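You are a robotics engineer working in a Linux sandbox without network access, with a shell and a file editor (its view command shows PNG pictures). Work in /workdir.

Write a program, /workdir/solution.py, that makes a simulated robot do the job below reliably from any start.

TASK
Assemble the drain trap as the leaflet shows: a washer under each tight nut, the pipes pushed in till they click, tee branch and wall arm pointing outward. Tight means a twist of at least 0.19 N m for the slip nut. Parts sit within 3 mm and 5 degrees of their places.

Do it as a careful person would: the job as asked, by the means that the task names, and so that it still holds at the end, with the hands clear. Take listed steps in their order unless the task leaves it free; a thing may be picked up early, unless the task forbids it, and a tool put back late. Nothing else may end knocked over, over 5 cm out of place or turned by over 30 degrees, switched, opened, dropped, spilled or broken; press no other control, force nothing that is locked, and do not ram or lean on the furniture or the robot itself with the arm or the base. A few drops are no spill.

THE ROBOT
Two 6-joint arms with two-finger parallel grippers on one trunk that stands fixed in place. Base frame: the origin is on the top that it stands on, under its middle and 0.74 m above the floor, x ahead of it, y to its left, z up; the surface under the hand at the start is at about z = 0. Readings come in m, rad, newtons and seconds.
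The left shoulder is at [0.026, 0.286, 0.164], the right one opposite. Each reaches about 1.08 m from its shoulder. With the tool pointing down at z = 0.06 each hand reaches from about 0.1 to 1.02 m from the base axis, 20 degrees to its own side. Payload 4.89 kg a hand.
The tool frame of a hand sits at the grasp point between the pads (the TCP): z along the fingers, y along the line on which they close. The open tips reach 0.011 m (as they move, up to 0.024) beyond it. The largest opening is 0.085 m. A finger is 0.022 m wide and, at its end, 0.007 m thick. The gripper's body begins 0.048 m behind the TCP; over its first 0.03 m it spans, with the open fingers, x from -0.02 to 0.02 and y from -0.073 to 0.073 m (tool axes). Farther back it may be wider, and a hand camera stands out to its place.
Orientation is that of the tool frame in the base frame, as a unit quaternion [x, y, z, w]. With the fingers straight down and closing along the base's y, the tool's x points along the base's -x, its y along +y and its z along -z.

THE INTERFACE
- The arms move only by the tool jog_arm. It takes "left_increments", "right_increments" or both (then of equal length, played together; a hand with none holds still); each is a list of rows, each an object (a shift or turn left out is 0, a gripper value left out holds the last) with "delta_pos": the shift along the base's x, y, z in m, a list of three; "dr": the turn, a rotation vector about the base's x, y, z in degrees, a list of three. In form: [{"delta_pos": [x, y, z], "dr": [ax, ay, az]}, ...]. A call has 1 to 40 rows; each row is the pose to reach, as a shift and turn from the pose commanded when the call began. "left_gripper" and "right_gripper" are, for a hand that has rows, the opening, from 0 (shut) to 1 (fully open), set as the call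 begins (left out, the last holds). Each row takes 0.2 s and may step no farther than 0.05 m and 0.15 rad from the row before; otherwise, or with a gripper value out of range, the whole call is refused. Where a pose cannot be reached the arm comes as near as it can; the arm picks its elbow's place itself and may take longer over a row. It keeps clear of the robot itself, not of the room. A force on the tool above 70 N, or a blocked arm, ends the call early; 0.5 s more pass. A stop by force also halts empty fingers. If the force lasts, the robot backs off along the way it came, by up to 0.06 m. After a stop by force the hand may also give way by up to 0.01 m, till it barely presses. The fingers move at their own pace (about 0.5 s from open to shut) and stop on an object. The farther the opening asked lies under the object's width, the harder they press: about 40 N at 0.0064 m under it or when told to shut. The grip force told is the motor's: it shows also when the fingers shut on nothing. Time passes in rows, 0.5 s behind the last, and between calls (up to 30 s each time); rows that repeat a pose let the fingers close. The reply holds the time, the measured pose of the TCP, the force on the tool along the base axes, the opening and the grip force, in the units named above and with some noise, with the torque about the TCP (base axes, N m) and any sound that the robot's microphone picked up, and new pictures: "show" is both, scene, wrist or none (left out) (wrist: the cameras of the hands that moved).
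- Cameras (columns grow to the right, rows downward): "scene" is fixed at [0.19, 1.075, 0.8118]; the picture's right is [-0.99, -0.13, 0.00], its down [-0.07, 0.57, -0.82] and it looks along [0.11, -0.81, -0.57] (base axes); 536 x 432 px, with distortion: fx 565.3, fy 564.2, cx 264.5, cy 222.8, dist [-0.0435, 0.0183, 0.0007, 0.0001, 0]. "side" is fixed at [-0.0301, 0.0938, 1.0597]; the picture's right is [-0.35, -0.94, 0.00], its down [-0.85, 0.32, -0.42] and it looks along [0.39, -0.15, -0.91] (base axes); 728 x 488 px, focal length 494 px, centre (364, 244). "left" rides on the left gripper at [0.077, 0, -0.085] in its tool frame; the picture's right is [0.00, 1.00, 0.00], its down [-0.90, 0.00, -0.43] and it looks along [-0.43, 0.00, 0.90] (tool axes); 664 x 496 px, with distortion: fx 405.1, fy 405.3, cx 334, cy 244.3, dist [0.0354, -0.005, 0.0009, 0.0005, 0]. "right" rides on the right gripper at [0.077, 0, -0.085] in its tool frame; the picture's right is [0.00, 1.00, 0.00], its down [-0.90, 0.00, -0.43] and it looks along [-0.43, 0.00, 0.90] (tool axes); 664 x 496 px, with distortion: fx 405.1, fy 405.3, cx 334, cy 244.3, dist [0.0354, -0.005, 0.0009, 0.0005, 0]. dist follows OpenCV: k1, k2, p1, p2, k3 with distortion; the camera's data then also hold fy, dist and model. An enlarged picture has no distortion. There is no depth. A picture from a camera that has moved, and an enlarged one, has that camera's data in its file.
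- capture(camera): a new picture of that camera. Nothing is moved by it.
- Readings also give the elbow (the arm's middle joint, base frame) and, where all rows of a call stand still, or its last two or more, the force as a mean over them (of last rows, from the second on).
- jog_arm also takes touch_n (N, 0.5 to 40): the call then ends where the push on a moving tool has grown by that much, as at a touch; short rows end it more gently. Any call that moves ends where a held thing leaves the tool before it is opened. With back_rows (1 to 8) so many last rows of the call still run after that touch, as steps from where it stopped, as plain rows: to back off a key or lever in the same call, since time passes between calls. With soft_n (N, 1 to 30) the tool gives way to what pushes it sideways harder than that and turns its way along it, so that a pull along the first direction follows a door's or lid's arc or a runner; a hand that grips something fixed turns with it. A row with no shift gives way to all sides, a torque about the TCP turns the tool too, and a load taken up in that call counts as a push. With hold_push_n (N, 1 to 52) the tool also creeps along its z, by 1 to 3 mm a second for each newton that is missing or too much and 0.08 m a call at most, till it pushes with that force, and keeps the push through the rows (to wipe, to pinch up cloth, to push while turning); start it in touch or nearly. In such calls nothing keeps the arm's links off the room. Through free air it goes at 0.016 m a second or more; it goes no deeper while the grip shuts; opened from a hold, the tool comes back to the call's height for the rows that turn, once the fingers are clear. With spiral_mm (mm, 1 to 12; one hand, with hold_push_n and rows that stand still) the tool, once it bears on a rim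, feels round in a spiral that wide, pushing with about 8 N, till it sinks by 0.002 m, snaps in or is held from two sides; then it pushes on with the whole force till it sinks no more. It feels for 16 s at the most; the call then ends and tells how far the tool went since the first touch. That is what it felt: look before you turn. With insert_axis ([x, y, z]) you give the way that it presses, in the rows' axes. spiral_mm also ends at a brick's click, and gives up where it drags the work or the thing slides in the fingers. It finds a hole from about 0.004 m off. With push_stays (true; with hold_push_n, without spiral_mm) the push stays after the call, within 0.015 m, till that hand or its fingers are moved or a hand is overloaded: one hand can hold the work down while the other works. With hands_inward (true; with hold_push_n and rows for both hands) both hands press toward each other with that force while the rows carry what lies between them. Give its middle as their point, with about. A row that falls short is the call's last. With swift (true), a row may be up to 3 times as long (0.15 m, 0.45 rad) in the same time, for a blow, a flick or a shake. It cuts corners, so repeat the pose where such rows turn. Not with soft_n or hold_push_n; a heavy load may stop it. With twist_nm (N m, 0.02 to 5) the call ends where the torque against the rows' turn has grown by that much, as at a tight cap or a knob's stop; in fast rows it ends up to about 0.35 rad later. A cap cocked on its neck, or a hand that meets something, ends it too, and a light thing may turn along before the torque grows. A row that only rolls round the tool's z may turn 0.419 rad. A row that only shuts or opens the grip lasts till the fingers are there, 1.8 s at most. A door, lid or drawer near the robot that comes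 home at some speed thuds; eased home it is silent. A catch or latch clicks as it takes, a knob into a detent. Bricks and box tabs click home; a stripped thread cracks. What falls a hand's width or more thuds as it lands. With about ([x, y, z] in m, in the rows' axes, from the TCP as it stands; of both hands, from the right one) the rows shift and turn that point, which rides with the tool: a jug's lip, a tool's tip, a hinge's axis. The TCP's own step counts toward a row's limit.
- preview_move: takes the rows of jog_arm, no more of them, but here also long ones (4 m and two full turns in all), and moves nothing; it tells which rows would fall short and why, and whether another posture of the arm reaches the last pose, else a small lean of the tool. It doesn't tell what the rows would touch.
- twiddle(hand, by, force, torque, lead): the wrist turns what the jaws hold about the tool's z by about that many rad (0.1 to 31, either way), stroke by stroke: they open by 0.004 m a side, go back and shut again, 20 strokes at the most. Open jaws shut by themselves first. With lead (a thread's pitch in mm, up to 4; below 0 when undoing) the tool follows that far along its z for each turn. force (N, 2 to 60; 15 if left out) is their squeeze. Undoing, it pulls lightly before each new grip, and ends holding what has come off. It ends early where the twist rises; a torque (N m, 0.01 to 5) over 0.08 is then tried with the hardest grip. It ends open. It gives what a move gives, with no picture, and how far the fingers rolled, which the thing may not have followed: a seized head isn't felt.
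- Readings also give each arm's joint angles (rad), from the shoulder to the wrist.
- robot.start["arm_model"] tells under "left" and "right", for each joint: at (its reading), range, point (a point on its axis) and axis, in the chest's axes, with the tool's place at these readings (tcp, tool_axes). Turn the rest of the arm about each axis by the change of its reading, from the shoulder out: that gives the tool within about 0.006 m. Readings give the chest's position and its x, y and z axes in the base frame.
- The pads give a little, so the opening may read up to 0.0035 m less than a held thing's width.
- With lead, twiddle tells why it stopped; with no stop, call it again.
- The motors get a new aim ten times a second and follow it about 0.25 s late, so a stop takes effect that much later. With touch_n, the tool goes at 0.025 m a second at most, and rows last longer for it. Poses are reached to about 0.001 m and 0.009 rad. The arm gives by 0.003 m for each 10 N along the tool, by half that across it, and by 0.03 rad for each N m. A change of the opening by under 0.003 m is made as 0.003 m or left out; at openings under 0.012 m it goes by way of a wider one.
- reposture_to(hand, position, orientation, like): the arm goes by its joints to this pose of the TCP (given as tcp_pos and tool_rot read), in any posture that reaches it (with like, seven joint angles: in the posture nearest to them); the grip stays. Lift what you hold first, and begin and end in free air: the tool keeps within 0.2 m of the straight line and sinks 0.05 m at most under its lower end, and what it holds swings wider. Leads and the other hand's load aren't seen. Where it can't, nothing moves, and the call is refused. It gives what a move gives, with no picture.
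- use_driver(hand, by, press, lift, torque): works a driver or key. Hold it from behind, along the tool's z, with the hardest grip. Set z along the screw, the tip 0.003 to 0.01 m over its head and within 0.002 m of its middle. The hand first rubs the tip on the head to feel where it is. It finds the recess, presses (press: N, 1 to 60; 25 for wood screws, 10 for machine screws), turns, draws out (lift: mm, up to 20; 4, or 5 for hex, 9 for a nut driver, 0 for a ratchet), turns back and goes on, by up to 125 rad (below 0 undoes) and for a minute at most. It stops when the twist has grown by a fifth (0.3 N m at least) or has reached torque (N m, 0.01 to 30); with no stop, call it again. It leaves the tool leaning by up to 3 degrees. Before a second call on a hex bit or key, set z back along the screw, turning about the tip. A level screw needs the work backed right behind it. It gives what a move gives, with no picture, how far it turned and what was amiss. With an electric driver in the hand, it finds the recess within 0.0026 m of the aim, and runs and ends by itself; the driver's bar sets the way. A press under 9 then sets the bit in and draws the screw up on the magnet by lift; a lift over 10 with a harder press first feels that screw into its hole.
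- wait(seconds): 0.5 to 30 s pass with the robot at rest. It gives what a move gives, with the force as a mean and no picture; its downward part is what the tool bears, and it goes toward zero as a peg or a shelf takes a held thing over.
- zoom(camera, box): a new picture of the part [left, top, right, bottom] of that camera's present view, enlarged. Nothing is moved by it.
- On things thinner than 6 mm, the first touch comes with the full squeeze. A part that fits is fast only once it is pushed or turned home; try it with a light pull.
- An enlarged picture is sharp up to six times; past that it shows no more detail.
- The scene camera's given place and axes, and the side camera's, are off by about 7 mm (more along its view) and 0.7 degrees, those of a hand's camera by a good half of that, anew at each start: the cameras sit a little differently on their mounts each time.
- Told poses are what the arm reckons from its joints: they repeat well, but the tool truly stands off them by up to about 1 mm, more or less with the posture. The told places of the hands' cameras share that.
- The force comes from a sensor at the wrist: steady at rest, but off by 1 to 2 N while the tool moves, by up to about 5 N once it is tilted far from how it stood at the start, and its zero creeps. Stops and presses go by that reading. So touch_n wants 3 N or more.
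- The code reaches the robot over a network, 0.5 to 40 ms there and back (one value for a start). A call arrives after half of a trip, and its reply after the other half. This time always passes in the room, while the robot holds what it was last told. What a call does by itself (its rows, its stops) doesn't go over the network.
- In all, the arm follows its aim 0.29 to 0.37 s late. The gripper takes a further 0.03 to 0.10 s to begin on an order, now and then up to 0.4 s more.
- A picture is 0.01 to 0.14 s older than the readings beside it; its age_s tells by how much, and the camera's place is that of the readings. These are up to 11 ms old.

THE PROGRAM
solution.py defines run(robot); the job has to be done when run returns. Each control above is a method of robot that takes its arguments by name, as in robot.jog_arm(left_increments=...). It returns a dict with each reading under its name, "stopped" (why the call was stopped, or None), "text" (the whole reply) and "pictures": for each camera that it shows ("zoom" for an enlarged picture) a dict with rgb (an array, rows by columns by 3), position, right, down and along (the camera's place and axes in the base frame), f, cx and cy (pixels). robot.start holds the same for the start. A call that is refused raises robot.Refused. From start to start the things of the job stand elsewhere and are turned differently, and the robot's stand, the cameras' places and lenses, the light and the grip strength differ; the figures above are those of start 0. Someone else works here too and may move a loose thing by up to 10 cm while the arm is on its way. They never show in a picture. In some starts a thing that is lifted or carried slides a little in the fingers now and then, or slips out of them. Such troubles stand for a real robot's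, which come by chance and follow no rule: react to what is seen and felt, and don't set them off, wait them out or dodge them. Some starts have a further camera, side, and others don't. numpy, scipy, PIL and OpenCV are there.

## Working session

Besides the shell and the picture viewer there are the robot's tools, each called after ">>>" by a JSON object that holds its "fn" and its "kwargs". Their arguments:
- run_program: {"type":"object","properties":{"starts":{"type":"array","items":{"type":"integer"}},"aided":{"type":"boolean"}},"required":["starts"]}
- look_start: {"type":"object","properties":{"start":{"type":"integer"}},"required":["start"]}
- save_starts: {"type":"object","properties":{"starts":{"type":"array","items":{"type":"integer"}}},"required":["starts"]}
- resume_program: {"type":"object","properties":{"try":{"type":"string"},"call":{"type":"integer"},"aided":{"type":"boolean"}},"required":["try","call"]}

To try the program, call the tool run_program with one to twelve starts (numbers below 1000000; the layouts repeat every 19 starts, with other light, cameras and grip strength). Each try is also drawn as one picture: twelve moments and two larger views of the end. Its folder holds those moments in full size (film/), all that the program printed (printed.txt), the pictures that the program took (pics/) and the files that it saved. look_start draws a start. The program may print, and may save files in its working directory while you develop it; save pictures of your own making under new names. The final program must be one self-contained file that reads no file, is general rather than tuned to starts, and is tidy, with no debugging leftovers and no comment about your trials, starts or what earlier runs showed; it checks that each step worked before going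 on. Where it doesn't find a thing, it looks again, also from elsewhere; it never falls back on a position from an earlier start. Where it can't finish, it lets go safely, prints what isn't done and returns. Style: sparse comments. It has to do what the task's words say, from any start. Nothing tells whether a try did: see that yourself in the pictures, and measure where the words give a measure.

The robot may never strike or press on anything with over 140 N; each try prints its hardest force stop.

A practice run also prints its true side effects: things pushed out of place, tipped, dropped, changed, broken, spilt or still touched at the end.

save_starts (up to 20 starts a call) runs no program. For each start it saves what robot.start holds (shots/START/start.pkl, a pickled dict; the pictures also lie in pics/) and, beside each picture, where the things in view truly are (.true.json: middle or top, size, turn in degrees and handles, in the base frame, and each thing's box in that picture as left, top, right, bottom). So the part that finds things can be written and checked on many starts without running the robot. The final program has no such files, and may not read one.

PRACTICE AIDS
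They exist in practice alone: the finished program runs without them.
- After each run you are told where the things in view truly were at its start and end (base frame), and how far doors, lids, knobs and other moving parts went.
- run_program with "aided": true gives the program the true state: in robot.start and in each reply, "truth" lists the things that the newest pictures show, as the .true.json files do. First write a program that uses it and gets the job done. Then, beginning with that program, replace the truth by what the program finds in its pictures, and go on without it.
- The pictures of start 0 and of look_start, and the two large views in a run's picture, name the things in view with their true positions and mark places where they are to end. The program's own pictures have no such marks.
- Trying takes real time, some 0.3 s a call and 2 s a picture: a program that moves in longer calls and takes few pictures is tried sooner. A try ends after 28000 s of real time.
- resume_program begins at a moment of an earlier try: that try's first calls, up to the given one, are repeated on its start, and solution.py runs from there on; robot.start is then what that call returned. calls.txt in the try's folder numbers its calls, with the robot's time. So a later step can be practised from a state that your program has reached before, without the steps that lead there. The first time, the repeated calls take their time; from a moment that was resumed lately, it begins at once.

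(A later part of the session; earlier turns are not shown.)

```bash
cd /workdir && cat build.sh && wc -l src/*.py && cat src/a_core.py src/dev.py src/b_arm.py
```

```text
cat src/a_core.py src/dev.py src/b_arm.py src/c_fit.py src/d_shapes.py src/e_find.py src/f_scene.py src/g_eyes.py src/h_job.py $1 > solution.py; python3 -c "import solution"
  135 src/a_core.py
  148 src/b_arm.py
  263 src/c_fit.py
   94 src/d_shapes.py
    4 src/dev.py
  111 src/e_find.py
  138 src/f_scene.py
  141 src/g_eyes.py
  417 src/h_job.py
 1451 total
import numpy as np
import cv2
from scipy.optimize import least_squares
from scipy.spatial.transform import Rotation as Rot

MM = 0.001
UP = np.array([0.0, 0.0, 1.0])
DOWN = np.diag([-1.0, 1.0, -1.0])
CAM_AT = np.array([0.077, 0.0, -0.085])
CAM_TILT = np.radians(25.4)
CAM_AXES = np.array([[0, 1, 0], [-np.cos(CAM_TILT), 0, -np.sin(CAM_TILT)], [-np.sin(CAM_TILT), 0, np.cos(CAM_TILT)]]).T
FULL_OPEN = 0.085
BENCH_X, BENCH_Y = (0.05, 0.52), (-0.62, 0.58)
MAST = [(0.0, 0.0, 0.04, 1.2), (0.04, 0.0, 0.04, 0.11)]
OTHER_BASE = np.array([0.06, -0.42, 0.147])
SHELF_X, SHELF_Z = 0.38, 0.635
MAX_ROLL = 169.0


def rot(v):
    return cv2.Rodrigues(np.asarray(v, float))[0]


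def rz(deg):
    return rot([0, 0, np.radians(deg)])


def heading(deg):
    return rz(deg)[:, 0]


def bearing(v):
    return float(np.degrees(np.arctan2(v[1], v[0])))


def wrap(deg):
    return (deg + 180.0) % 360.0 - 180.0


def unit(v):
    return v / np.linalg.norm(v)


def vec(x, y, z):
    return np.array([x, y, z], float)


def flat(v):
    return float(np.hypot(v[0], v[1]))


def tip_reach(width):
    """How far the fingertips stand beyond the TCP at this opening."""
    return float(np.interp(width, [0.02, 0.038, 0.044, 0.052, 0.07, 0.085], [0.0243, 0.0232, 0.0222, 0.0208, 0.0165, 0.011]))


class Pose:
    """A tool pose: pointing down, turned by yaw (degrees, unwrapped), then leant about the base's x and y (degrees)."""

    def __init__(self, p, yaw=0.0, lean=(0.0, 0.0)):
        self.p = np.array(p, float)
        self.yaw = float(yaw)
        self.lean = np.array(lean, float)
        self.R = rot(np.radians([*self.lean, 0.0])) @ rz(self.yaw) @ DOWN

    @staticmethod
    def of(p, R, near_yaw):
        axis = np.cross(-UP, R[:, 2])
        size = np.linalg.norm(axis)
        lean = axis * (np.arctan2(size, -R[2, 2]) / size if size > 1e-9 else 1.0)
        yaw = bearing((rot(-lean) @ R @ DOWN)[:, 0])
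        return Pose(p, near_yaw + wrap(yaw - near_yaw), np.degrees(lean[:2]))

    def moved(self, d):
        return Pose(self.p + d, self.yaw, self.lean)

    def at(self, z):
        return Pose([self.p[0], self.p[1], z], self.yaw, self.lean)

    def toward(self, other, t):
        return Pose(self.p + t * (other.p - self.p), self.yaw + t * (other.yaw - self.yaw),
                    self.lean + t * (other.lean - self.lean))

    def turn_to(self, other):
        return np.radians(abs(other.yaw - self.yaw) + np.linalg.norm(other.lean - self.lean))

    def world(self, local):
        return self.p + np.asarray(local) @ self.R.T

    def local(self, world):
        return (np.asarray(world) - self.p) @ self.R


def looking_at(target, yaw, dist, pitch=25.0):
    """The tool pose that has the target in the middle of the hand's picture; at pitch 25 the view is straight down."""
    pose = Pose(target, yaw, pitch * rz(yaw)[:2, 1])
    return pose.moved(-pose.R @ (CAM_AT + dist * CAM_AXES[:, 2]))


class Picture:
    def __init__(self, data, mount, fingers):
        self.fingers = fingers
        self.rgb = np.asarray(data['rgb'])
        self.h, self.w = self.rgb.shape[:2]
        self.f = np.array([data['f'], data.get('fy', data['f'])], float)
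        self.c = np.array([data['cx'], data['cy']], float)
        self.dist = np.array(data['dist'], float) if 'dist' in data else None
        self.told_p = np.array(data['position'], float)
        u, _, vt = np.linalg.svd(np.array([data['right'], data['down'], data['along']], float).T)
        self.told_R = u @ vt
        self.correct(mount)
        self.channels = None

    def correct(self, mount):
        self.p = self.told_p + self.told_R @ mount[:3]
        self.R = self.told_R @ rot(mount[3:])

    def project(self, points):
        d = (np.asarray(points) - self.p) @ self.R
        n = d[..., :2] / np.maximum(d[..., 2:], 1e-3)
        if self.dist is not None:
            k1, k2, p1, p2, k3 = self.dist
            x, y = np.clip(n[..., 0], -1.6, 1.6), np.clip(n[..., 1], -1.6, 1.6)
            r2 = x * x + y * y
            k = 1 + r2 * (k1 + r2 * (k2 + r2 * k3))
            n = np.stack([x * k + 2 * p1 * x * y + p2 * (r2 + 2 * x * x),
                          y * k + p1 * (r2 + 2 * y * y) + 2 * p2 * x * y], -1)
        return n * self.f + self.c

    def scale(self, point):
        return self.f[0] / max((np.asarray(point) - self.p) @ self.R[:, 2], 1e-3)

    def inside(self, uv, margin=2):
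        return ((uv[..., 0] >= margin) & (uv[..., 0] < self.w - margin)
                & (uv[..., 1] >= margin) & (uv[..., 1] < self.h - margin))
import time  #DEV
np.set_printoptions(suppress=True, linewidth=200, precision=1)  #DEV
def note(*a): print(*a, flush=True)  #DEV
def show(t): return '%s y%.1f ' % (t.p * 1e3, t.yaw) + ('l%s' % t.lean if hasattr(t, 'lean') else 't%.1f s%.2f' % (t.tilt, getattr(t, 'share', 0)))  #DEV


class Trouble(Exception):
    """A step did not work out; it may be tried again."""


class Missing(Trouble):
    def __init__(self, kind, place=None):
        super().__init__(f'the {kind.name} is not to be found')
        self.kind, self.place = kind, place


class Shifted(Trouble):
    def __init__(self):
        super().__init__('the trap is not where it was')


class Arm:
    def __init__(self, robot, name):
        self.robot, self.name = robot, name
        self.side = 1.0 if name == 'left' else -1.0
        self.mount, self.clicks = np.zeros(6), 0
        self.lens = robot.start['pictures'][name]
        self.shoulder = np.add(robot.start['arm_model'][name]['point'][0], robot.start['chest position'])
        self.read(robot.start)
        self.resume()

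    def read(self, reply):
        n = self.name
        joints = reply[n + '_joint angles']
        self.pose = Pose.of(reply[n + '_tcp_pos'], Rot.from_quat(reply[n + '_tool_rot']).as_matrix(),
                            self.side * np.degrees(joints[6] - joints[0]))
        self.force = np.array(reply.get(n + '_mean force', reply[n + '_wrist_force']))
        self.torque = np.array(reply[n + '_torque'])
        self.width = reply[n + '_grip_width']
        self.stopped = reply.get('stopped')
        self.clicks += 'snap' in str(reply.get('heard'))
        self.reply = reply  #DEV
        if reply.get('heard') or self.stopped and 'as was asked' not in self.stopped and 'twist at' not in self.stopped: note('  ! t%.0f' % reply['clock'], reply.get('heard'), '|', (self.stopped or '')[:130], show(self.pose))  #DEV

    def resume(self):
        """Rows count from the commanded pose, which after a stop is known only by the readings."""
        self.aim, self.readings = self.pose, 1

    def rows(self, poses):
        rows, last = [], np.zeros(3)
        for pose in poses:
            turn = Rot.from_matrix(pose.R @ self.aim.R.T).as_rotvec(degrees=True)
            if np.linalg.norm(turn - last) > 180:
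                turn -= 360 * unit(turn)
            rows.append({'delta_pos': (pose.p - self.aim.p).tolist(), 'dr': turn.tolist()})
            last = turn
        return {self.name + '_increments': rows}

    def call(self, control, **arguments):
        try:
            return getattr(self.robot, control)(**arguments)
        except self.robot.Refused as refusal:
            raise Trouble(f'the robot refused a call: {refusal}')

    def jog(self, poses, opening=None, **options):
        if opening is not None:
            options[self.name + '_gripper'] = float(np.clip(opening / FULL_OPEN, 0, 1))
        self.read(self.call('jog_arm', **self.rows(poses), **options))
        self.aim = poses[-1]
        if np.linalg.norm(self.pose.p - self.aim.p) > 0.025 or self.pose.turn_to(self.aim) > 0.15:
            self.stopped = self.stopped or 'out of reach'
        if self.stopped or 'hold_push_n' in options:
            self.resume()

    def twiddle(self, by, lead):
        self.read(self.call('twiddle', hand=self.name, by=by, force=15, torque=0.3, lead=lead))
        self.resume()
        note(' twiddle', show(self.pose), self.reply.get('fingers rolled'), self.reply.get('strokes'))  #DEV
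        return 'twist' in str(self.stopped)

    def steps(self, way, step, turn):
        poses, last = [], self.aim
        for pose in way:
            n = int(np.ceil(max(np.linalg.norm(pose.p - last.p) / step, last.turn_to(pose) / turn, 1e-3)))
            poses += [last.toward(pose, (i + 1) / n) for i in range(n)]
            last = pose
        return poses

    def move(self, *way, step=0.03, turn=0.13, opening=None, **options):
        poses = self.steps(way, step, turn) + [way[-1]] * 2
        n = 40 if self.aim.turn_to(way[-1]) < 2.6 else 20
        for i in range(0, len(poses), n):
            self.jog(poses[i:i + n], opening, **options)
            if self.stopped:
                return False
        return True

    def go(self, *way, **options):
        """Moves through free air to the end of the way."""
        for _ in range(3):
            if not self.move(*way, **options):
                raise Trouble('the arm was stopped on its way')
            off = np.linalg.norm(self.pose.p - self.aim.p)
            if off < 1.5 * MM and self.pose.turn_to(self.aim) < 0.02:
                self.readings = min(self.readings + 1, 5)
                self.aim = self.aim.toward(self.pose, 1 / self.readings)
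                return
            self.resume()
            way = way[-1:]
        if off > 3 * MM:
            raise Trouble('the arm fell short of its goal')

    def shift(self, d, **options):
        return self.move(self.aim.moved(d), **options)

    def grip(self, opening):
        self.jog([self.aim] * 5, opening)

    def can(self, *way):
        text = self.call('preview_move', **self.rows(self.steps(way, 1.0, 1.5)))['text']
        self.why = text  #DEV
        return 'fall short' not in text

    def links(self, pose):
        """The wrist's middle and the forearm's two ends at this pose, the wrist's roll (degrees) and the stretch."""
        z = pose.R[:, 2]
        wrist = pose.p - 0.242 * z
        azimuth = bearing(wrist - self.shoulder) + self.side * np.degrees(np.arcsin(min(0.134 / flat(wrist - self.shoulder), 1)))
        across = heading(azimuth + 90)
        link = unit(np.cross(z, across))
        roll = pose.yaw - azimuth
        roll += wrap(np.degrees(np.arctan2(-link @ pose.R[:, 1], -link @ pose.R[:, 0])) - roll)
        end = wrist - 0.1 * link + self.side * 0.134 * across
        stretch = np.linalg.norm(end - self.shoulder)
        along = (end - self.shoulder) / stretch
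        c = np.clip((0.425 ** 2 + stretch ** 2 - 0.392 ** 2) / (2 * 0.425 * stretch), -1, 1)
        elbow = self.shoulder + 0.425 * (c * along + np.sqrt(1 - c * c) * np.cross(along, across))
        return wrist, end, elbow, roll, stretch

    def shot(self, data):
        return Picture(data, self.mount, Fingers(self.pose, self.width))

    def picture(self):
        return self.shot(self.robot.capture(camera=self.name)['pictures'][self.name])

    def zoom(self, centre, radius):
        R = self.pose.R @ CAM_AXES
        view = self.shot(dict(self.lens, position=self.pose.world(CAM_AT), right=R[:, 0], down=R[:, 1], along=R[:, 2]))
        half = np.clip(radius * view.scale(centre), view.h / 12, view.h / 2) * np.array([view.w / view.h, 1.0])
        uv = np.clip(view.project(centre), half, [view.w, view.h] - half)
        box = [int(round(v)) for v in (*(uv - half), *(uv + half))]
        return self.shot(self.robot.zoom(camera=self.name, box=box)['pictures']['zoom'])
```

```bash
cd /workdir && cat src/c_fit.py src/d_shapes.py src/e_find.py
```

```text
def sample(image, uv):
    uv = np.asarray(uv, np.float32)
    rows = uv.reshape(-1, uv.shape[-2], 2)
    out = cv2.remap(image, rows[..., 0].copy(), rows[..., 1].copy(), cv2.INTER_LINEAR, borderMode=cv2.BORDER_REPLICATE)
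    return out.reshape(uv.shape[:-1] + image.shape[2:])


def channels(pic):
    """Logarithm of brightness, redness and yellowness; shade changes only the first."""
    if pic.channels is None:
        rgb = cv2.GaussianBlur(pic.rgb.astype(np.float32), (0, 0), 1.0)
        r, g, b = (np.log(rgb[..., i] + 12.0) for i in range(3))
        pic.channels = np.dstack([np.log(rgb.mean(2) + 12.0), r - g, g - b])
    return pic.channels


def strength(change, polarity):
    """How well a change of the channels fits an edge; a polarity of zeros takes any change."""
    polarity = polarity.reshape(polarity.shape[:1] + (1,) * (change.ndim - 2) + (3,))
    return np.where(polarity.any(-1), np.sum(change * polarity, -1), np.linalg.norm(change, axis=-1) - 0.01)


def frame_of(axis):
    axis = unit(np.asarray(axis, float))
    side = unit(np.cross([0.0, 1.0, 0.0] if abs(axis[1]) < 0.9 else [1.0, 0.0, 0.0], axis))
    return np.stack([side, np.cross(axis, side), axis], 1)


ANY, LIGHTER, REDDER, WARMER = np.zeros(3), vec(1, 0, 0), vec(0, 1, 0), vec(0, 0.7, 0.7)
RAY = np.concatenate([np.arange(1.2, 12, 1.2), np.arange(12, 170, 2.8)]) * MM


class Shape:
    """Edges and bulk of a thing in its own frame, given in mm. A polarity is the change of colour going outward."""

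    def __init__(self):
        self.blocks, self.tubes = [], []

    def add(self, points, tangents, out, radius, polarity, outline=0):
        n = len(points)
        self.blocks.append((points * MM, tangents, out, np.full(n, radius * MM), np.tile(polarity, (n, 1)),
                            np.full(n, outline), np.full(n, len(self.blocks))))
        (self.points, self.tangents, self.out, self.radius, self.polarity, self.outline,
         self.block) = map(np.concatenate, zip(*self.blocks))
        self.size = float(np.linalg.norm(self.points, axis=1).max())
        return self

    def rim(self, radius, height, polarity=ANY, outline=0, origin=(0, 0, 0), axis=UP, n=60):
        """With outline +1 or -1, only the arc counts whose outward side faces toward or away from the camera."""
        F = frame_of(axis)
        a = (np.arange(n)[:, None] + 0.5) * 2 * np.pi / n
        out = np.cos(a) * F[:, 0] + np.sin(a) * F[:, 1]
        return self.add(origin + height * F[:, 2] + radius * out, np.cross(F[:, 2], out), out, 0, polarity, outline)

    def flanks(self, line, radius):
        """The two outlines of a pipe that runs along the line."""
        tangents = np.gradient(line, axis=0)
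        tangents /= np.linalg.norm(tangents, axis=1, keepdims=True)
        for sign in (1, -1):
            self.add(line, sign * tangents, tangents, radius, ANY)
        return self

    def line(self, start, end, out, polarity, outline, n=16):
        points = np.linspace(start, end, 2 * n + 1)[1::2]
        along = unit(np.subtract(end, start))
        return self.add(points, np.tile(along, (n, 1)), np.tile(out, (n, 1)), 0, polarity, outline)

    def bulk(self, inner, outer, start, end):
        start, end = np.array(start) * MM, np.array(end) * MM
        self.tubes.append((start, unit(end - start), np.linalg.norm(end - start), inner * MM, outer * MM))
        return self

    def pipe(self, radius, start, end, n=16):
        return self.flanks(np.linspace(start, end, 2 * n + 1)[1::2], radius).bulk(0, radius, start, end)


class Thing:
    def __init__(self, shape, p, R=np.eye(3)):
        self.shape, self.p, self.R = shape, np.array(p, float), R

    @property
    def kind(self):
        return self.shape.kind

    @property
    def axis(self):
        return self.R[:, 2]

    @property
    def yaw(self):
        return bearing(self.R[:, 0])

    @property
    def tilt(self):
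        return float(np.degrees(np.arccos(np.clip(self.R[2, 2], -1, 1))))

    def world(self, local):
        return self.p + np.asarray(local) @ self.R.T

    def local(self, world):
        return (np.asarray(world) - self.p) @ self.R

    def on(self, frame):
        return Thing(self.shape, frame.world(self.p), frame.R @ self.R)

    def within(self, frame):
        return Thing(self.shape, frame.local(self.p), frame.R.T @ self.R)

    def changed(self, x):
        return Thing(self.shape, self.p + x[:3], rot(x[3:]) @ self.R)

    def edges(self, eye):
        s = self.shape
        points, tangents, out = self.world(s.points), s.tangents @ self.R.T, s.out @ self.R.T
        round_ = s.radius > 0
        if round_.any():
            t, r = tangents[round_], s.radius[round_, None]
            to = eye - points[round_]
            to -= t * np.sum(to * t, 1, keepdims=True)
            far = np.maximum(np.linalg.norm(to, axis=1, keepdims=True), 1.01 * r)
            out[round_] = to * r / far ** 2 + np.cross(t, to / far) * np.sqrt(1 - (r / far) ** 2)
            points[round_] += r * out[round_]
        return points, tangents, out

    def hides(self, eye, points):
        to = eye - points
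        rays = points[:, None] + RAY[:, None] * (to / np.linalg.norm(to, axis=1, keepdims=True))[:, None]
        local = (rays - self.p) @ self.R
        hidden = np.zeros(len(points), bool)
        for start, axis, length, inner, outer in self.shape.tubes:
            h = (local - start) @ axis
            r2 = np.sum((local - start) ** 2, -1) - h * h
            hidden |= ((h > 0) & (h < length) & (r2 >= inner * (inner + 0.8 * MM)) & (r2 < (outer - 0.4 * MM) ** 2)).any(1)
        return hidden


class Fingers:
    def __init__(self, pose, width):
        self.pose, self.width = pose, width

    def hides(self, eye, points):
        eye, points = self.pose.local(eye), self.pose.local(points)
        way = np.where(np.abs(points - eye) < 1e-9, 1e-9, points - eye)
        tip, y = tip_reach(self.width) + 1.5 * MM, self.width / 2 - 1.5 * MM
        hidden = np.zeros(len(points), bool)
        for low, high in (((-0.0125, y, -0.06), (0.0125, y + 0.011, tip)),
                          ((-0.0125, y, -0.06), (0.0125, y + 0.022, tip - 0.018)),
                          ((-0.02, y - 0.005, -0.08), (0.02, y + 0.036, tip - 0.045))):
            for side in ([1, 1, 1], [1, -1, 1]):
                a, b = (np.multiply(low, side) - eye) / way, (np.multiply(high, side) - eye) / way
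                enter, leave = np.minimum(a, b).max(1), np.maximum(a, b).min(1)
                hidden |= (enter < leave) & (enter < 1)
        return hidden


class Sight:
    """The edges of a thing as one picture shows them."""

    def __init__(self, pic, thing, others=()):
        self.pic, self.thing = pic, thing
        points, tangents, out = thing.edges(pic.p)
        use = thing.shape.outline * np.sum((pic.p - points) * out, 1) >= 0
        for body in (thing, *others):
            use &= ~body.hides(pic.p, points)
        self.due = int(use.sum())
        self.use = use & pic.inside(pic.project(points), 4) & ~pic.fingers.hides(pic.p, points)
        self.points, self.polarity = points[self.use], thing.shape.polarity[self.use]
        self.uv = pic.project(self.points)
        self.along = pic.project(self.points + 1e-4 * tangents[self.use]) - self.uv
        self.along /= np.linalg.norm(self.along, axis=1, keepdims=True) + 1e-12
        normal = self.along[:, ::-1] * [1, -1]
        self.normal = normal * np.sign(np.sum(normal * (pic.project(self.points + 1e-4 * out[self.use]) - self.uv), 1))[:, None]
        self.scale = pic.scale(thing.p)

    def scores(self, shifts, blur):
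        """How well the edges match under each of the small shifts (m)."""
        if not len(self.uv):
            return np.zeros(len(shifts))
        image = channels(self.pic)
        gap = max(1.0, blur * self.scale)
        if gap > 1.5:
            image = cv2.GaussianBlur(image, (0, 0), 0.7 * gap)
        J = np.stack([self.pic.project(self.points + d) - self.uv for d in np.eye(3) * MM], 1) / MM
        uv = self.uv[:, None] + np.einsum('sk,nkj->nsj', shifts, J)
        change = sample(image, uv + gap * self.normal[:, None]) - sample(image, uv - gap * self.normal[:, None])
        value = strength(change, self.polarity)
        return np.mean(np.sign(value) * np.sqrt(np.minimum(np.abs(value), 0.2)) * self.pic.inside(uv), 0)

    def match(self, reach):
        """Finds, for each point, the best edge in the picture within reach (m)."""
        self.found, self.weight = self.uv, np.zeros(len(self.uv))
        if not len(self.uv):
            return self
        span = max(2.0, reach * self.scale)
        s = np.arange(-np.ceil(span) - 1.5, np.ceil(span) + 1.6, 0.5)
        lines = self.uv[:, None] + s[None, :, None] * self.normal[:, None]
        profile = np.mean([sample(channels(self.pic), lines + t * self.along[:, None]) for t in (-3, -1.5, 0, 1.5, 3)], 0)
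        slope = strength(profile[:, 4:] - profile[:, :-4], self.polarity)
        s = s[2:-2]
        peak = (slope[:, 1:-1] >= slope[:, :-2]) & (slope[:, 1:-1] > slope[:, 2:])
        merit = np.where(peak, np.sqrt(np.clip(slope[:, 1:-1], 0, 0.25)), 0) * np.exp(-0.5 * (s[1:-1] / span) ** 2)
        i, k = np.arange(len(merit)), merit.argmax(1) + 1
        a, b, c = slope[i, k - 1], slope[i, k], slope[i, k + 1]
        offset = s[k] + 0.25 * (a - c) / np.minimum(a - 2 * b + c, -1e-9)
        self.found = self.uv + np.clip(offset, -span, span)[:, None] * self.normal
        self.weight = np.clip((b - 0.012) / 0.06, 0, 1) * (merit.max(1) > 0)
        return self

    def misses(self, thing):
        uv = self.pic.project(thing.edges(self.pic.p)[0][self.use])
        return np.sum((uv - self.found) * self.normal, 1) / self.scale


class Fit:
    """Fits the n numbers of model(x), which yields (picture, thing, things in the way), to the edges in the pictures.
    The numbers are scaled so that 1 is a likely size."""

    def __init__(self, model, n, reaches=(1.2, 0.8, 0.5, 0.4, 0.4), x=None):
        x = np.zeros(n) if x is None else np.array(x, float)
        for reach in np.array(reaches) * MM:
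            sights = [Sight(*seen).match(reach) for seen in model(x)]
            weight = np.concatenate([s.weight for s in sights])

            def misses(v):
                return np.concatenate([s.misses(seen[1]) for s, seen in zip(sights, model(v))])

            r0 = misses(x)
            J = np.stack([(misses(x + d) - r0) / 1e-3 for d in np.eye(n) * 1e-3], 1)
            step = np.zeros(n)
            for soft in max(reach, 1.5 / min(s.scale for s in sights)) * np.array([1, 0.5, 0.3, 0.25, 0.25]):
                w = weight / (1 + ((r0 + J @ step) / soft) ** 2) ** 2 / (0.5 * MM) ** 2
                step = -np.linalg.solve(J.T @ (w[:, None] * J) + np.eye(n), J.T @ (w * r0) + x)
            x = x + step
        self.x, self.sights = x, sights
        self.miss = misses(x)
        limit = np.concatenate([np.full(len(s.uv), max(0.25 * MM, 0.7 / s.scale)) for s in sights])
        self.good = (weight > 0.1) & (np.abs(self.miss) < limit)
        self.share = self.good.sum() / max(len(weight), 0.6 * sum(s.due for s in sights), 1)


def locate(pics, thing, others=(), span=(6, 6, 0), turn=(0, 0, 0), axes=np.eye(3)):
    """The thing, sought within span (mm) and turn (degrees) of where it is thought to be, and the share of its edges seen."""
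    span = np.array(span, float) * MM
    spread = np.concatenate([np.maximum(span, 0.02 * MM), np.radians(np.maximum(turn, 0.01))])
    start = thing
    for reach in (span, np.minimum(span, span.max() / 6)):
        step = max(reach.max() / 9, 0.25 * MM)
        grid = [np.arange(-(r // d), r // d + 1) * d for r, d in zip(reach, (step, step, max(2 * step, reach[2] / 2.01)))]
        shifts = np.stack(np.meshgrid(*grid), -1).reshape(-1, 3) @ axes.T
        best = sum(Sight(pic, start, others).scores(shifts, 0.6 * step) for pic in pics).argmax()
        start = Thing(thing.shape, start.p + shifts[best], thing.R)

    def placed(x):
        return thing.changed(((x * spread).reshape(2, 3) @ axes.T).ravel())

    first = np.concatenate([(start.p - thing.p) @ axes, np.zeros(3)]) / spread
    wide = (4.0, 2.0) if max(turn) > 2 and thing.shape.size > 0.04 else ()
    fit = Fit(lambda x: [(pic, placed(x), others) for pic in pics], 6, wide + (1.2, 0.8, 0.5, 0.4, 0.4), first)
    found = placed(fit.x)
    found.share, found.fit = fit.share, fit
    return found


def socket(shape, x=0, z=0):
    at = vec(x, 0, z)
    shape.rim(25.05, 0, origin=at).rim(22.8, 0, origin=at).rim(19.45, -2.7, LIGHTER, origin=at)
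    return shape.bulk(22.8, 25, at, at - 3 * UP).bulk(0, 25, at - 3.3 * UP, at - 23.5 * UP)


def washer(shape, x=0, z=0, shown=9):
    at = vec(x, 0, z)
    shape.rim(22.1, 0, -REDDER, -1, at).rim(19.47, -0.5, REDDER, 1, at).rim(19.72, -9, REDDER, -1, at)
    return shape.rim(22.15, -shown, -REDDER, 1, at).bulk(19.6, 22.0, at, at - 9 * UP)


def nut(shape, x=0, z=0):
    at = vec(x, 0, z)
    shape.rim(20.85, 0, origin=at).rim(19.8, -1, origin=at).rim(27.8, -0.3, origin=at).rim(27.8, -20, outline=1, origin=at, n=30)
    return shape.bulk(20.3, 27.5, at, at - 3.5 * UP).bulk(25.5, 27.8, at - UP, at - 20 * UP)


def spigot(shape, top, length, free):
    """The plain lower end of a pipe; unless free, it stands in a holder."""
    shape.pipe(19.1, (0, 0, top), (0, 0, -length + (0 if free else 36)), 12)
    return shape.rim(19.0, -length, outline=1, n=80) if free else shape


def tee(free):
    shape, at, x = socket(Shape()), vec(0, 0, -46.5), vec(1, 0, 0)
    shape.rim(25, -23.7, outline=1, n=30).pipe(22.55, (0, 0, -23.7), (0, 0, -66.5), 8).rim(22.55, -66.5, outline=1, n=30)
    shape.pipe(21.5, at + 32 * x, at + 52 * x).bulk(0, 19, at, at + 32 * x)
    return spigot(shape.rim(21.5, 32, origin=at, axis=x).rim(21.5, 52, origin=at, axis=x), -66.5, 110, free)


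def wall_arm(free):
    a = np.radians(np.linspace(0, 90, 21))[:, None]
    bend = 35 * np.hstack([1 - np.cos(a), 0 * a, np.sin(a) - 1])
    shape = Shape().flanks(bend, 19.1).pipe(19.1, (35, 0, 0), (135, 0, 0), 8 if free else 30)
    if not free:
        shape.rim(19.1, 135, axis=vec(1, 0, 0))
    for i in range(0, 20, 4):
        shape.bulk(0, 19, bend[i], bend[i + 4])
    return spigot(shape, -35, 90, free)


def tailpiece(free):
    shape = Shape().rim(22.55, 0).rim(16.9, 0).bulk(0, 22.5, (0, 0, 0), (0, 0, -3))
    return spigot(shape, -3, 85, free)


def board(shape):
    for out, along, half, wide in ((vec(1, 0, 0), vec(0, 1, 0), 95, 75), (vec(0, 1, 0), vec(1, 0, 0), 75, 95)):
        for sign in (1, -1):
            for z, outline in ((-100, -1), (-118, 1)):
                middle = sign * half * out + z * UP
                shape.line(middle - 0.9 * wide * along, middle + 0.9 * wide * along, sign * out, -WARMER, outline)
    for x in (-46, 46):
        shape.bulk(0, 24, (x, 0, -23), (x, 0, -70))
    return shape.bulk(0, 34, (-46, 0, -70), (46, 0, -70))


SOCKET = socket(Shape())
SEALED = washer(Shape(), z=6.3, shown=6.3).rim(25.05, 0).bulk(0, 25, (0, 0, -3.3), (0, 0, -23.5))
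NUTTED = nut(Shape(), z=9)
BOARD = board(Shape())
BARE_TRAP = socket(socket(Shape(), -46), 46)
TRAY_FLOOR, BOARD_TOP, TRAP_TOP, NUT_TIGHT = 0.004, 0.018, 0.118, 0.009
ANY_GRIP = [(offset, 0) for offset in range(0, 360, 15)]


class Kind:
    """A kind of part, in mm. Its frame has z up its axis and x along its branch; length runs from there to its lower end.
    The fingers reach down it by bite. It meets mouth on its socket, sinks in by travel and rests at that height over it.
    Columns (x, radius, top) enclose it; grips are the hand's yaws on it, with their costs."""

    def __init__(self, name, count, shapes, length, width, bite, mouth, travel, rest, columns, grips=ANY_GRIP, pitches=(0,)):
        self.name, self.count, self.mouth, self.grips, self.pitches = name, count, mouth, grips, pitches
        self.length, self.width, self.bite, self.travel, self.rest = np.array([length, width, bite, travel, rest]) * MM
        self.opening = self.width + 0.014
        self.columns = np.array(columns) * MM
        self.keyed = len(columns) > 1
        self.seated_shape, self.free_shape = shapes
        self.shape = self.seated_shape if length > 50 else self.free_shape
        self.seated_shape.kind = self.free_shape.kind = self


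PITCHES = (0, 8, 16, 24, 32, -8, -16)
WASHER = Kind('washer', 3, (washer(Shape(), shown=6.3), washer(Shape())), 9, 44.2, 5.4, SOCKET, 3, 6.2, [(0, 22.5, 0)], pitches=PITCHES)
NUT = Kind('slip nut', 3, [nut(Shape())] * 2, 20, 56, 14, SEALED, 11, 15, [(0, 29, 0)], pitches=PITCHES)
TEE = Kind('tee', 1, (tee(False), tee(True)), 110, 48.5, 22, NUTTED, 33, 86, [(0, 25, 0), (36, 24, -25)],
           [(180 + s * offset, cost) for s in (1, -1) for offset, cost in ((45, 0), (75, 0.5), (105, 1.5), (135, 3))], (0, 8))
WALL_ARM = Kind('wall arm', 1, (wall_arm(False), wall_arm(True)), 90, 38.1, 38, NUTTED, 33, 66,
                [(x, 21, 19) for x in range(0, 126, 25)], [(0, 0), (180, 30)], (0, 8, -8))
TAILPIECE = Kind('tailpiece', 1, (tailpiece(False), tailpiece(True)), 85, 45, 16, NUTTED, 33, 61, [(0, 23, 0)], pitches=(0, 8, 16))
KINDS = (WASHER, NUT, WALL_ARM, TEE, TAILPIECE)


class Plan:
    """A picture redrawn as seen from above, true to scale at height z."""

    def __init__(self, pic, z, cell=1.0 * MM):
        self.z, self.cell = z, cell
        xs, ys = np.arange(*BENCH_X, cell), np.arange(*BENCH_Y, cell)
        uv = pic.project(np.stack([*np.meshgrid(xs, ys, indexing='ij'), np.full((len(xs), len(ys)), z)], -1))
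        self.seen = pic.inside(uv)
        image = channels(pic)
        if cell * pic.scale(pic.p + (pic.p[2] - z) * pic.R[:, 2]) > 1.5:
            image = cv2.GaussianBlur(image, (0, 0), 0.5 * cell * pic.f[0] / (pic.p[2] - z))
        self.image = sample(image, uv)

    def peaks(self, score, floor, count, apart):
        score, found = np.where(self.seen, score, -1.0), []
        while len(found) < count and score.max() > floor:
            i, j = np.unravel_index(score.argmax(), score.shape)
            found.append((float(score[i, j]), vec(BENCH_X[0] + i * self.cell, BENCH_Y[0] + j * self.cell, self.z), (i, j)))
            k = int(apart / self.cell)
            score[max(i - k, 0):i + k + 1, max(j - k, 0):j + k + 1] = -1.0
        return found

    def offsets(self, reach):
        k = int(reach / self.cell)
        return np.mgrid[-k:k + 1, -k:k + 1] * self.cell

    def mean_over(self, image, weights):
        return cv2.filter2D(image.astype(np.float32), -1, weights.astype(np.float32), borderType=cv2.BORDER_CONSTANT)

    def rings(self, radii):
        """How well edges run round each place at these radii."""
        gx, gy = (cv2.Sobel(self.image, cv2.CV_32F, *d) / 8 for d in ((0, 1), (1, 0)))
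        size = np.sum(gx * gx + gy * gy, -1) + 0.02 ** 2
        cos2, sin2 = np.sum(gx * gx - gy * gy, -1) / size, np.sum(2 * gx * gy, -1) / size
        x, y = self.offsets(max(radii) + 3 * MM)
        band = sum(np.exp(-0.5 * ((np.hypot(x, y) - r) / (0.8 * MM)) ** 2) for r in radii)
        band, angle = band / band.sum(), 2 * np.arctan2(y, x)
        return self.mean_over(cos2 * self.seen, band * np.cos(angle)) + self.mean_over(sin2 * self.seen, band * np.sin(angle))

    def oblongs(self, image, length, width, margin, least=False):
        """For each place, the best contrast of an oblong there with its two flanks, and that oblong's heading."""
        x, y = self.offsets(np.hypot(length, width) / 2 + 1.5 * margin)
        scores, yaws = [], np.arange(0, 180, 5.0)
        for yaw in yaws:
            c, s = heading(yaw)[:2]
            u, v = np.abs(x * c + y * s) - length / 2, y * c - x * s
            if least:
                bands = [(u < 0) & (np.abs(sign * v - width / 2 - d * margin / 2) < margin / 2) for sign in (1, -1) for d in (-1, 1)]
                a, b, c, d = (self.mean_over(image, band / band.sum()) for band in bands)
                scores.append(np.minimum(a - b, c - d))
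            else:
                edge = np.maximum(u, np.abs(v) - width / 2)
                inner, outer = (edge < 0) & (edge > -margin), (edge > 0) & (edge < margin)
                scores.append(self.mean_over(image, inner / inner.sum() - outer / outer.sum()))
        return np.max(scores, 0), yaws[np.argmax(scores, 0)]


def tint(pic):
    """The colour of grey things in this picture."""
    image = channels(pic)[::4, ::4].reshape(-1, 3)
    return np.median(image[image[:, 0] > np.median(image[:, 0])], 0)


def guess_board(pic):
    plan = Plan(pic, BOARD_TOP, 3 * MM)
    wood = np.clip((plan.image - tint(pic)) @ WARMER / 0.3, 0, 1) * plan.seen
    score, yaw = plan.oblongs(wood, 0.19, 0.15, 0.015)
    return [Thing(BOARD, vec(*p[:2], TRAP_TOP), rz(yaw[at])) for _, p, at in plan.peaks(score, 0.3, 2, 0.1)]


def guess_parts(pic, kind):
    z = TRAY_FLOOR + kind.length
    if kind is WALL_ARM:
        plan = Plan(pic, z, 2 * MM)
        score, yaw = plan.oblongs(plan.image @ vec(1, 1, 0), 0.12, 0.038, 0.01, least=True)
        return [(p - 0.06 * heading(a), a) for _, p, at in plan.peaks(score, 0.1, 2, 0.04) for a in (yaw[at], yaw[at] + 180)]
    plan = Plan(pic, z)
    if kind is WASHER:
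        r = np.hypot(*plan.offsets(0.032))
        ring, beside = np.abs(r - 0.021) < 0.0025, np.abs(np.abs(r - 0.021) - 0.008) < 0.002
        found = plan.peaks(plan.mean_over(plan.image[..., 1], ring / ring.sum() - beside / beside.sum()), 0.12, 5, 0.03)
    else:
        radii = {NUT: (0.02, 0.0278), TEE: (0.0195, 0.025), TAILPIECE: (0.017, 0.0225)}[kind]
        found = plan.peaks(plan.rings(radii), 0.33, 6, 0.02)
    return [(p, 0.0) for _, p, _ in found]


def best_heading(pic, thing):
    def score(yaw):
        return Sight(pic, Thing(thing.shape, thing.p, rz(yaw))).scores(np.zeros((1, 3)), 1.5 * MM)[0]
    return max(np.arange(0, 360, 6.0), key=score)


def rough_parts(pic, kind):
    """Things in the picture that may be parts of this kind."""
    for p, yaw in guess_parts(pic, kind):
        part = Thing(kind.shape, p, rz(yaw))
        if kind is WALL_ARM:
            part = locate([pic], part, span=(30, 6, 0), turn=(0, 0, 4), axes=part.R)
        part = locate([pic], part, span=(5, 5, 3), turn=(0, 0, 4 * (kind is WALL_ARM)))
        if kind is TEE and part.share > 0.25:
            part = locate([pic], Thing(kind.shape, part.p, rz(best_heading(pic, part))), span=(2, 2, 2), turn=(0, 0, 6))
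        if part.share > 0.28:
            yield part


def in_line(eye, a, b):
    """Whether one place lies behind the other as seen from the eye."""
    return np.linalg.norm(np.cross(a - eye, unit(b - eye))) < 0.025
```

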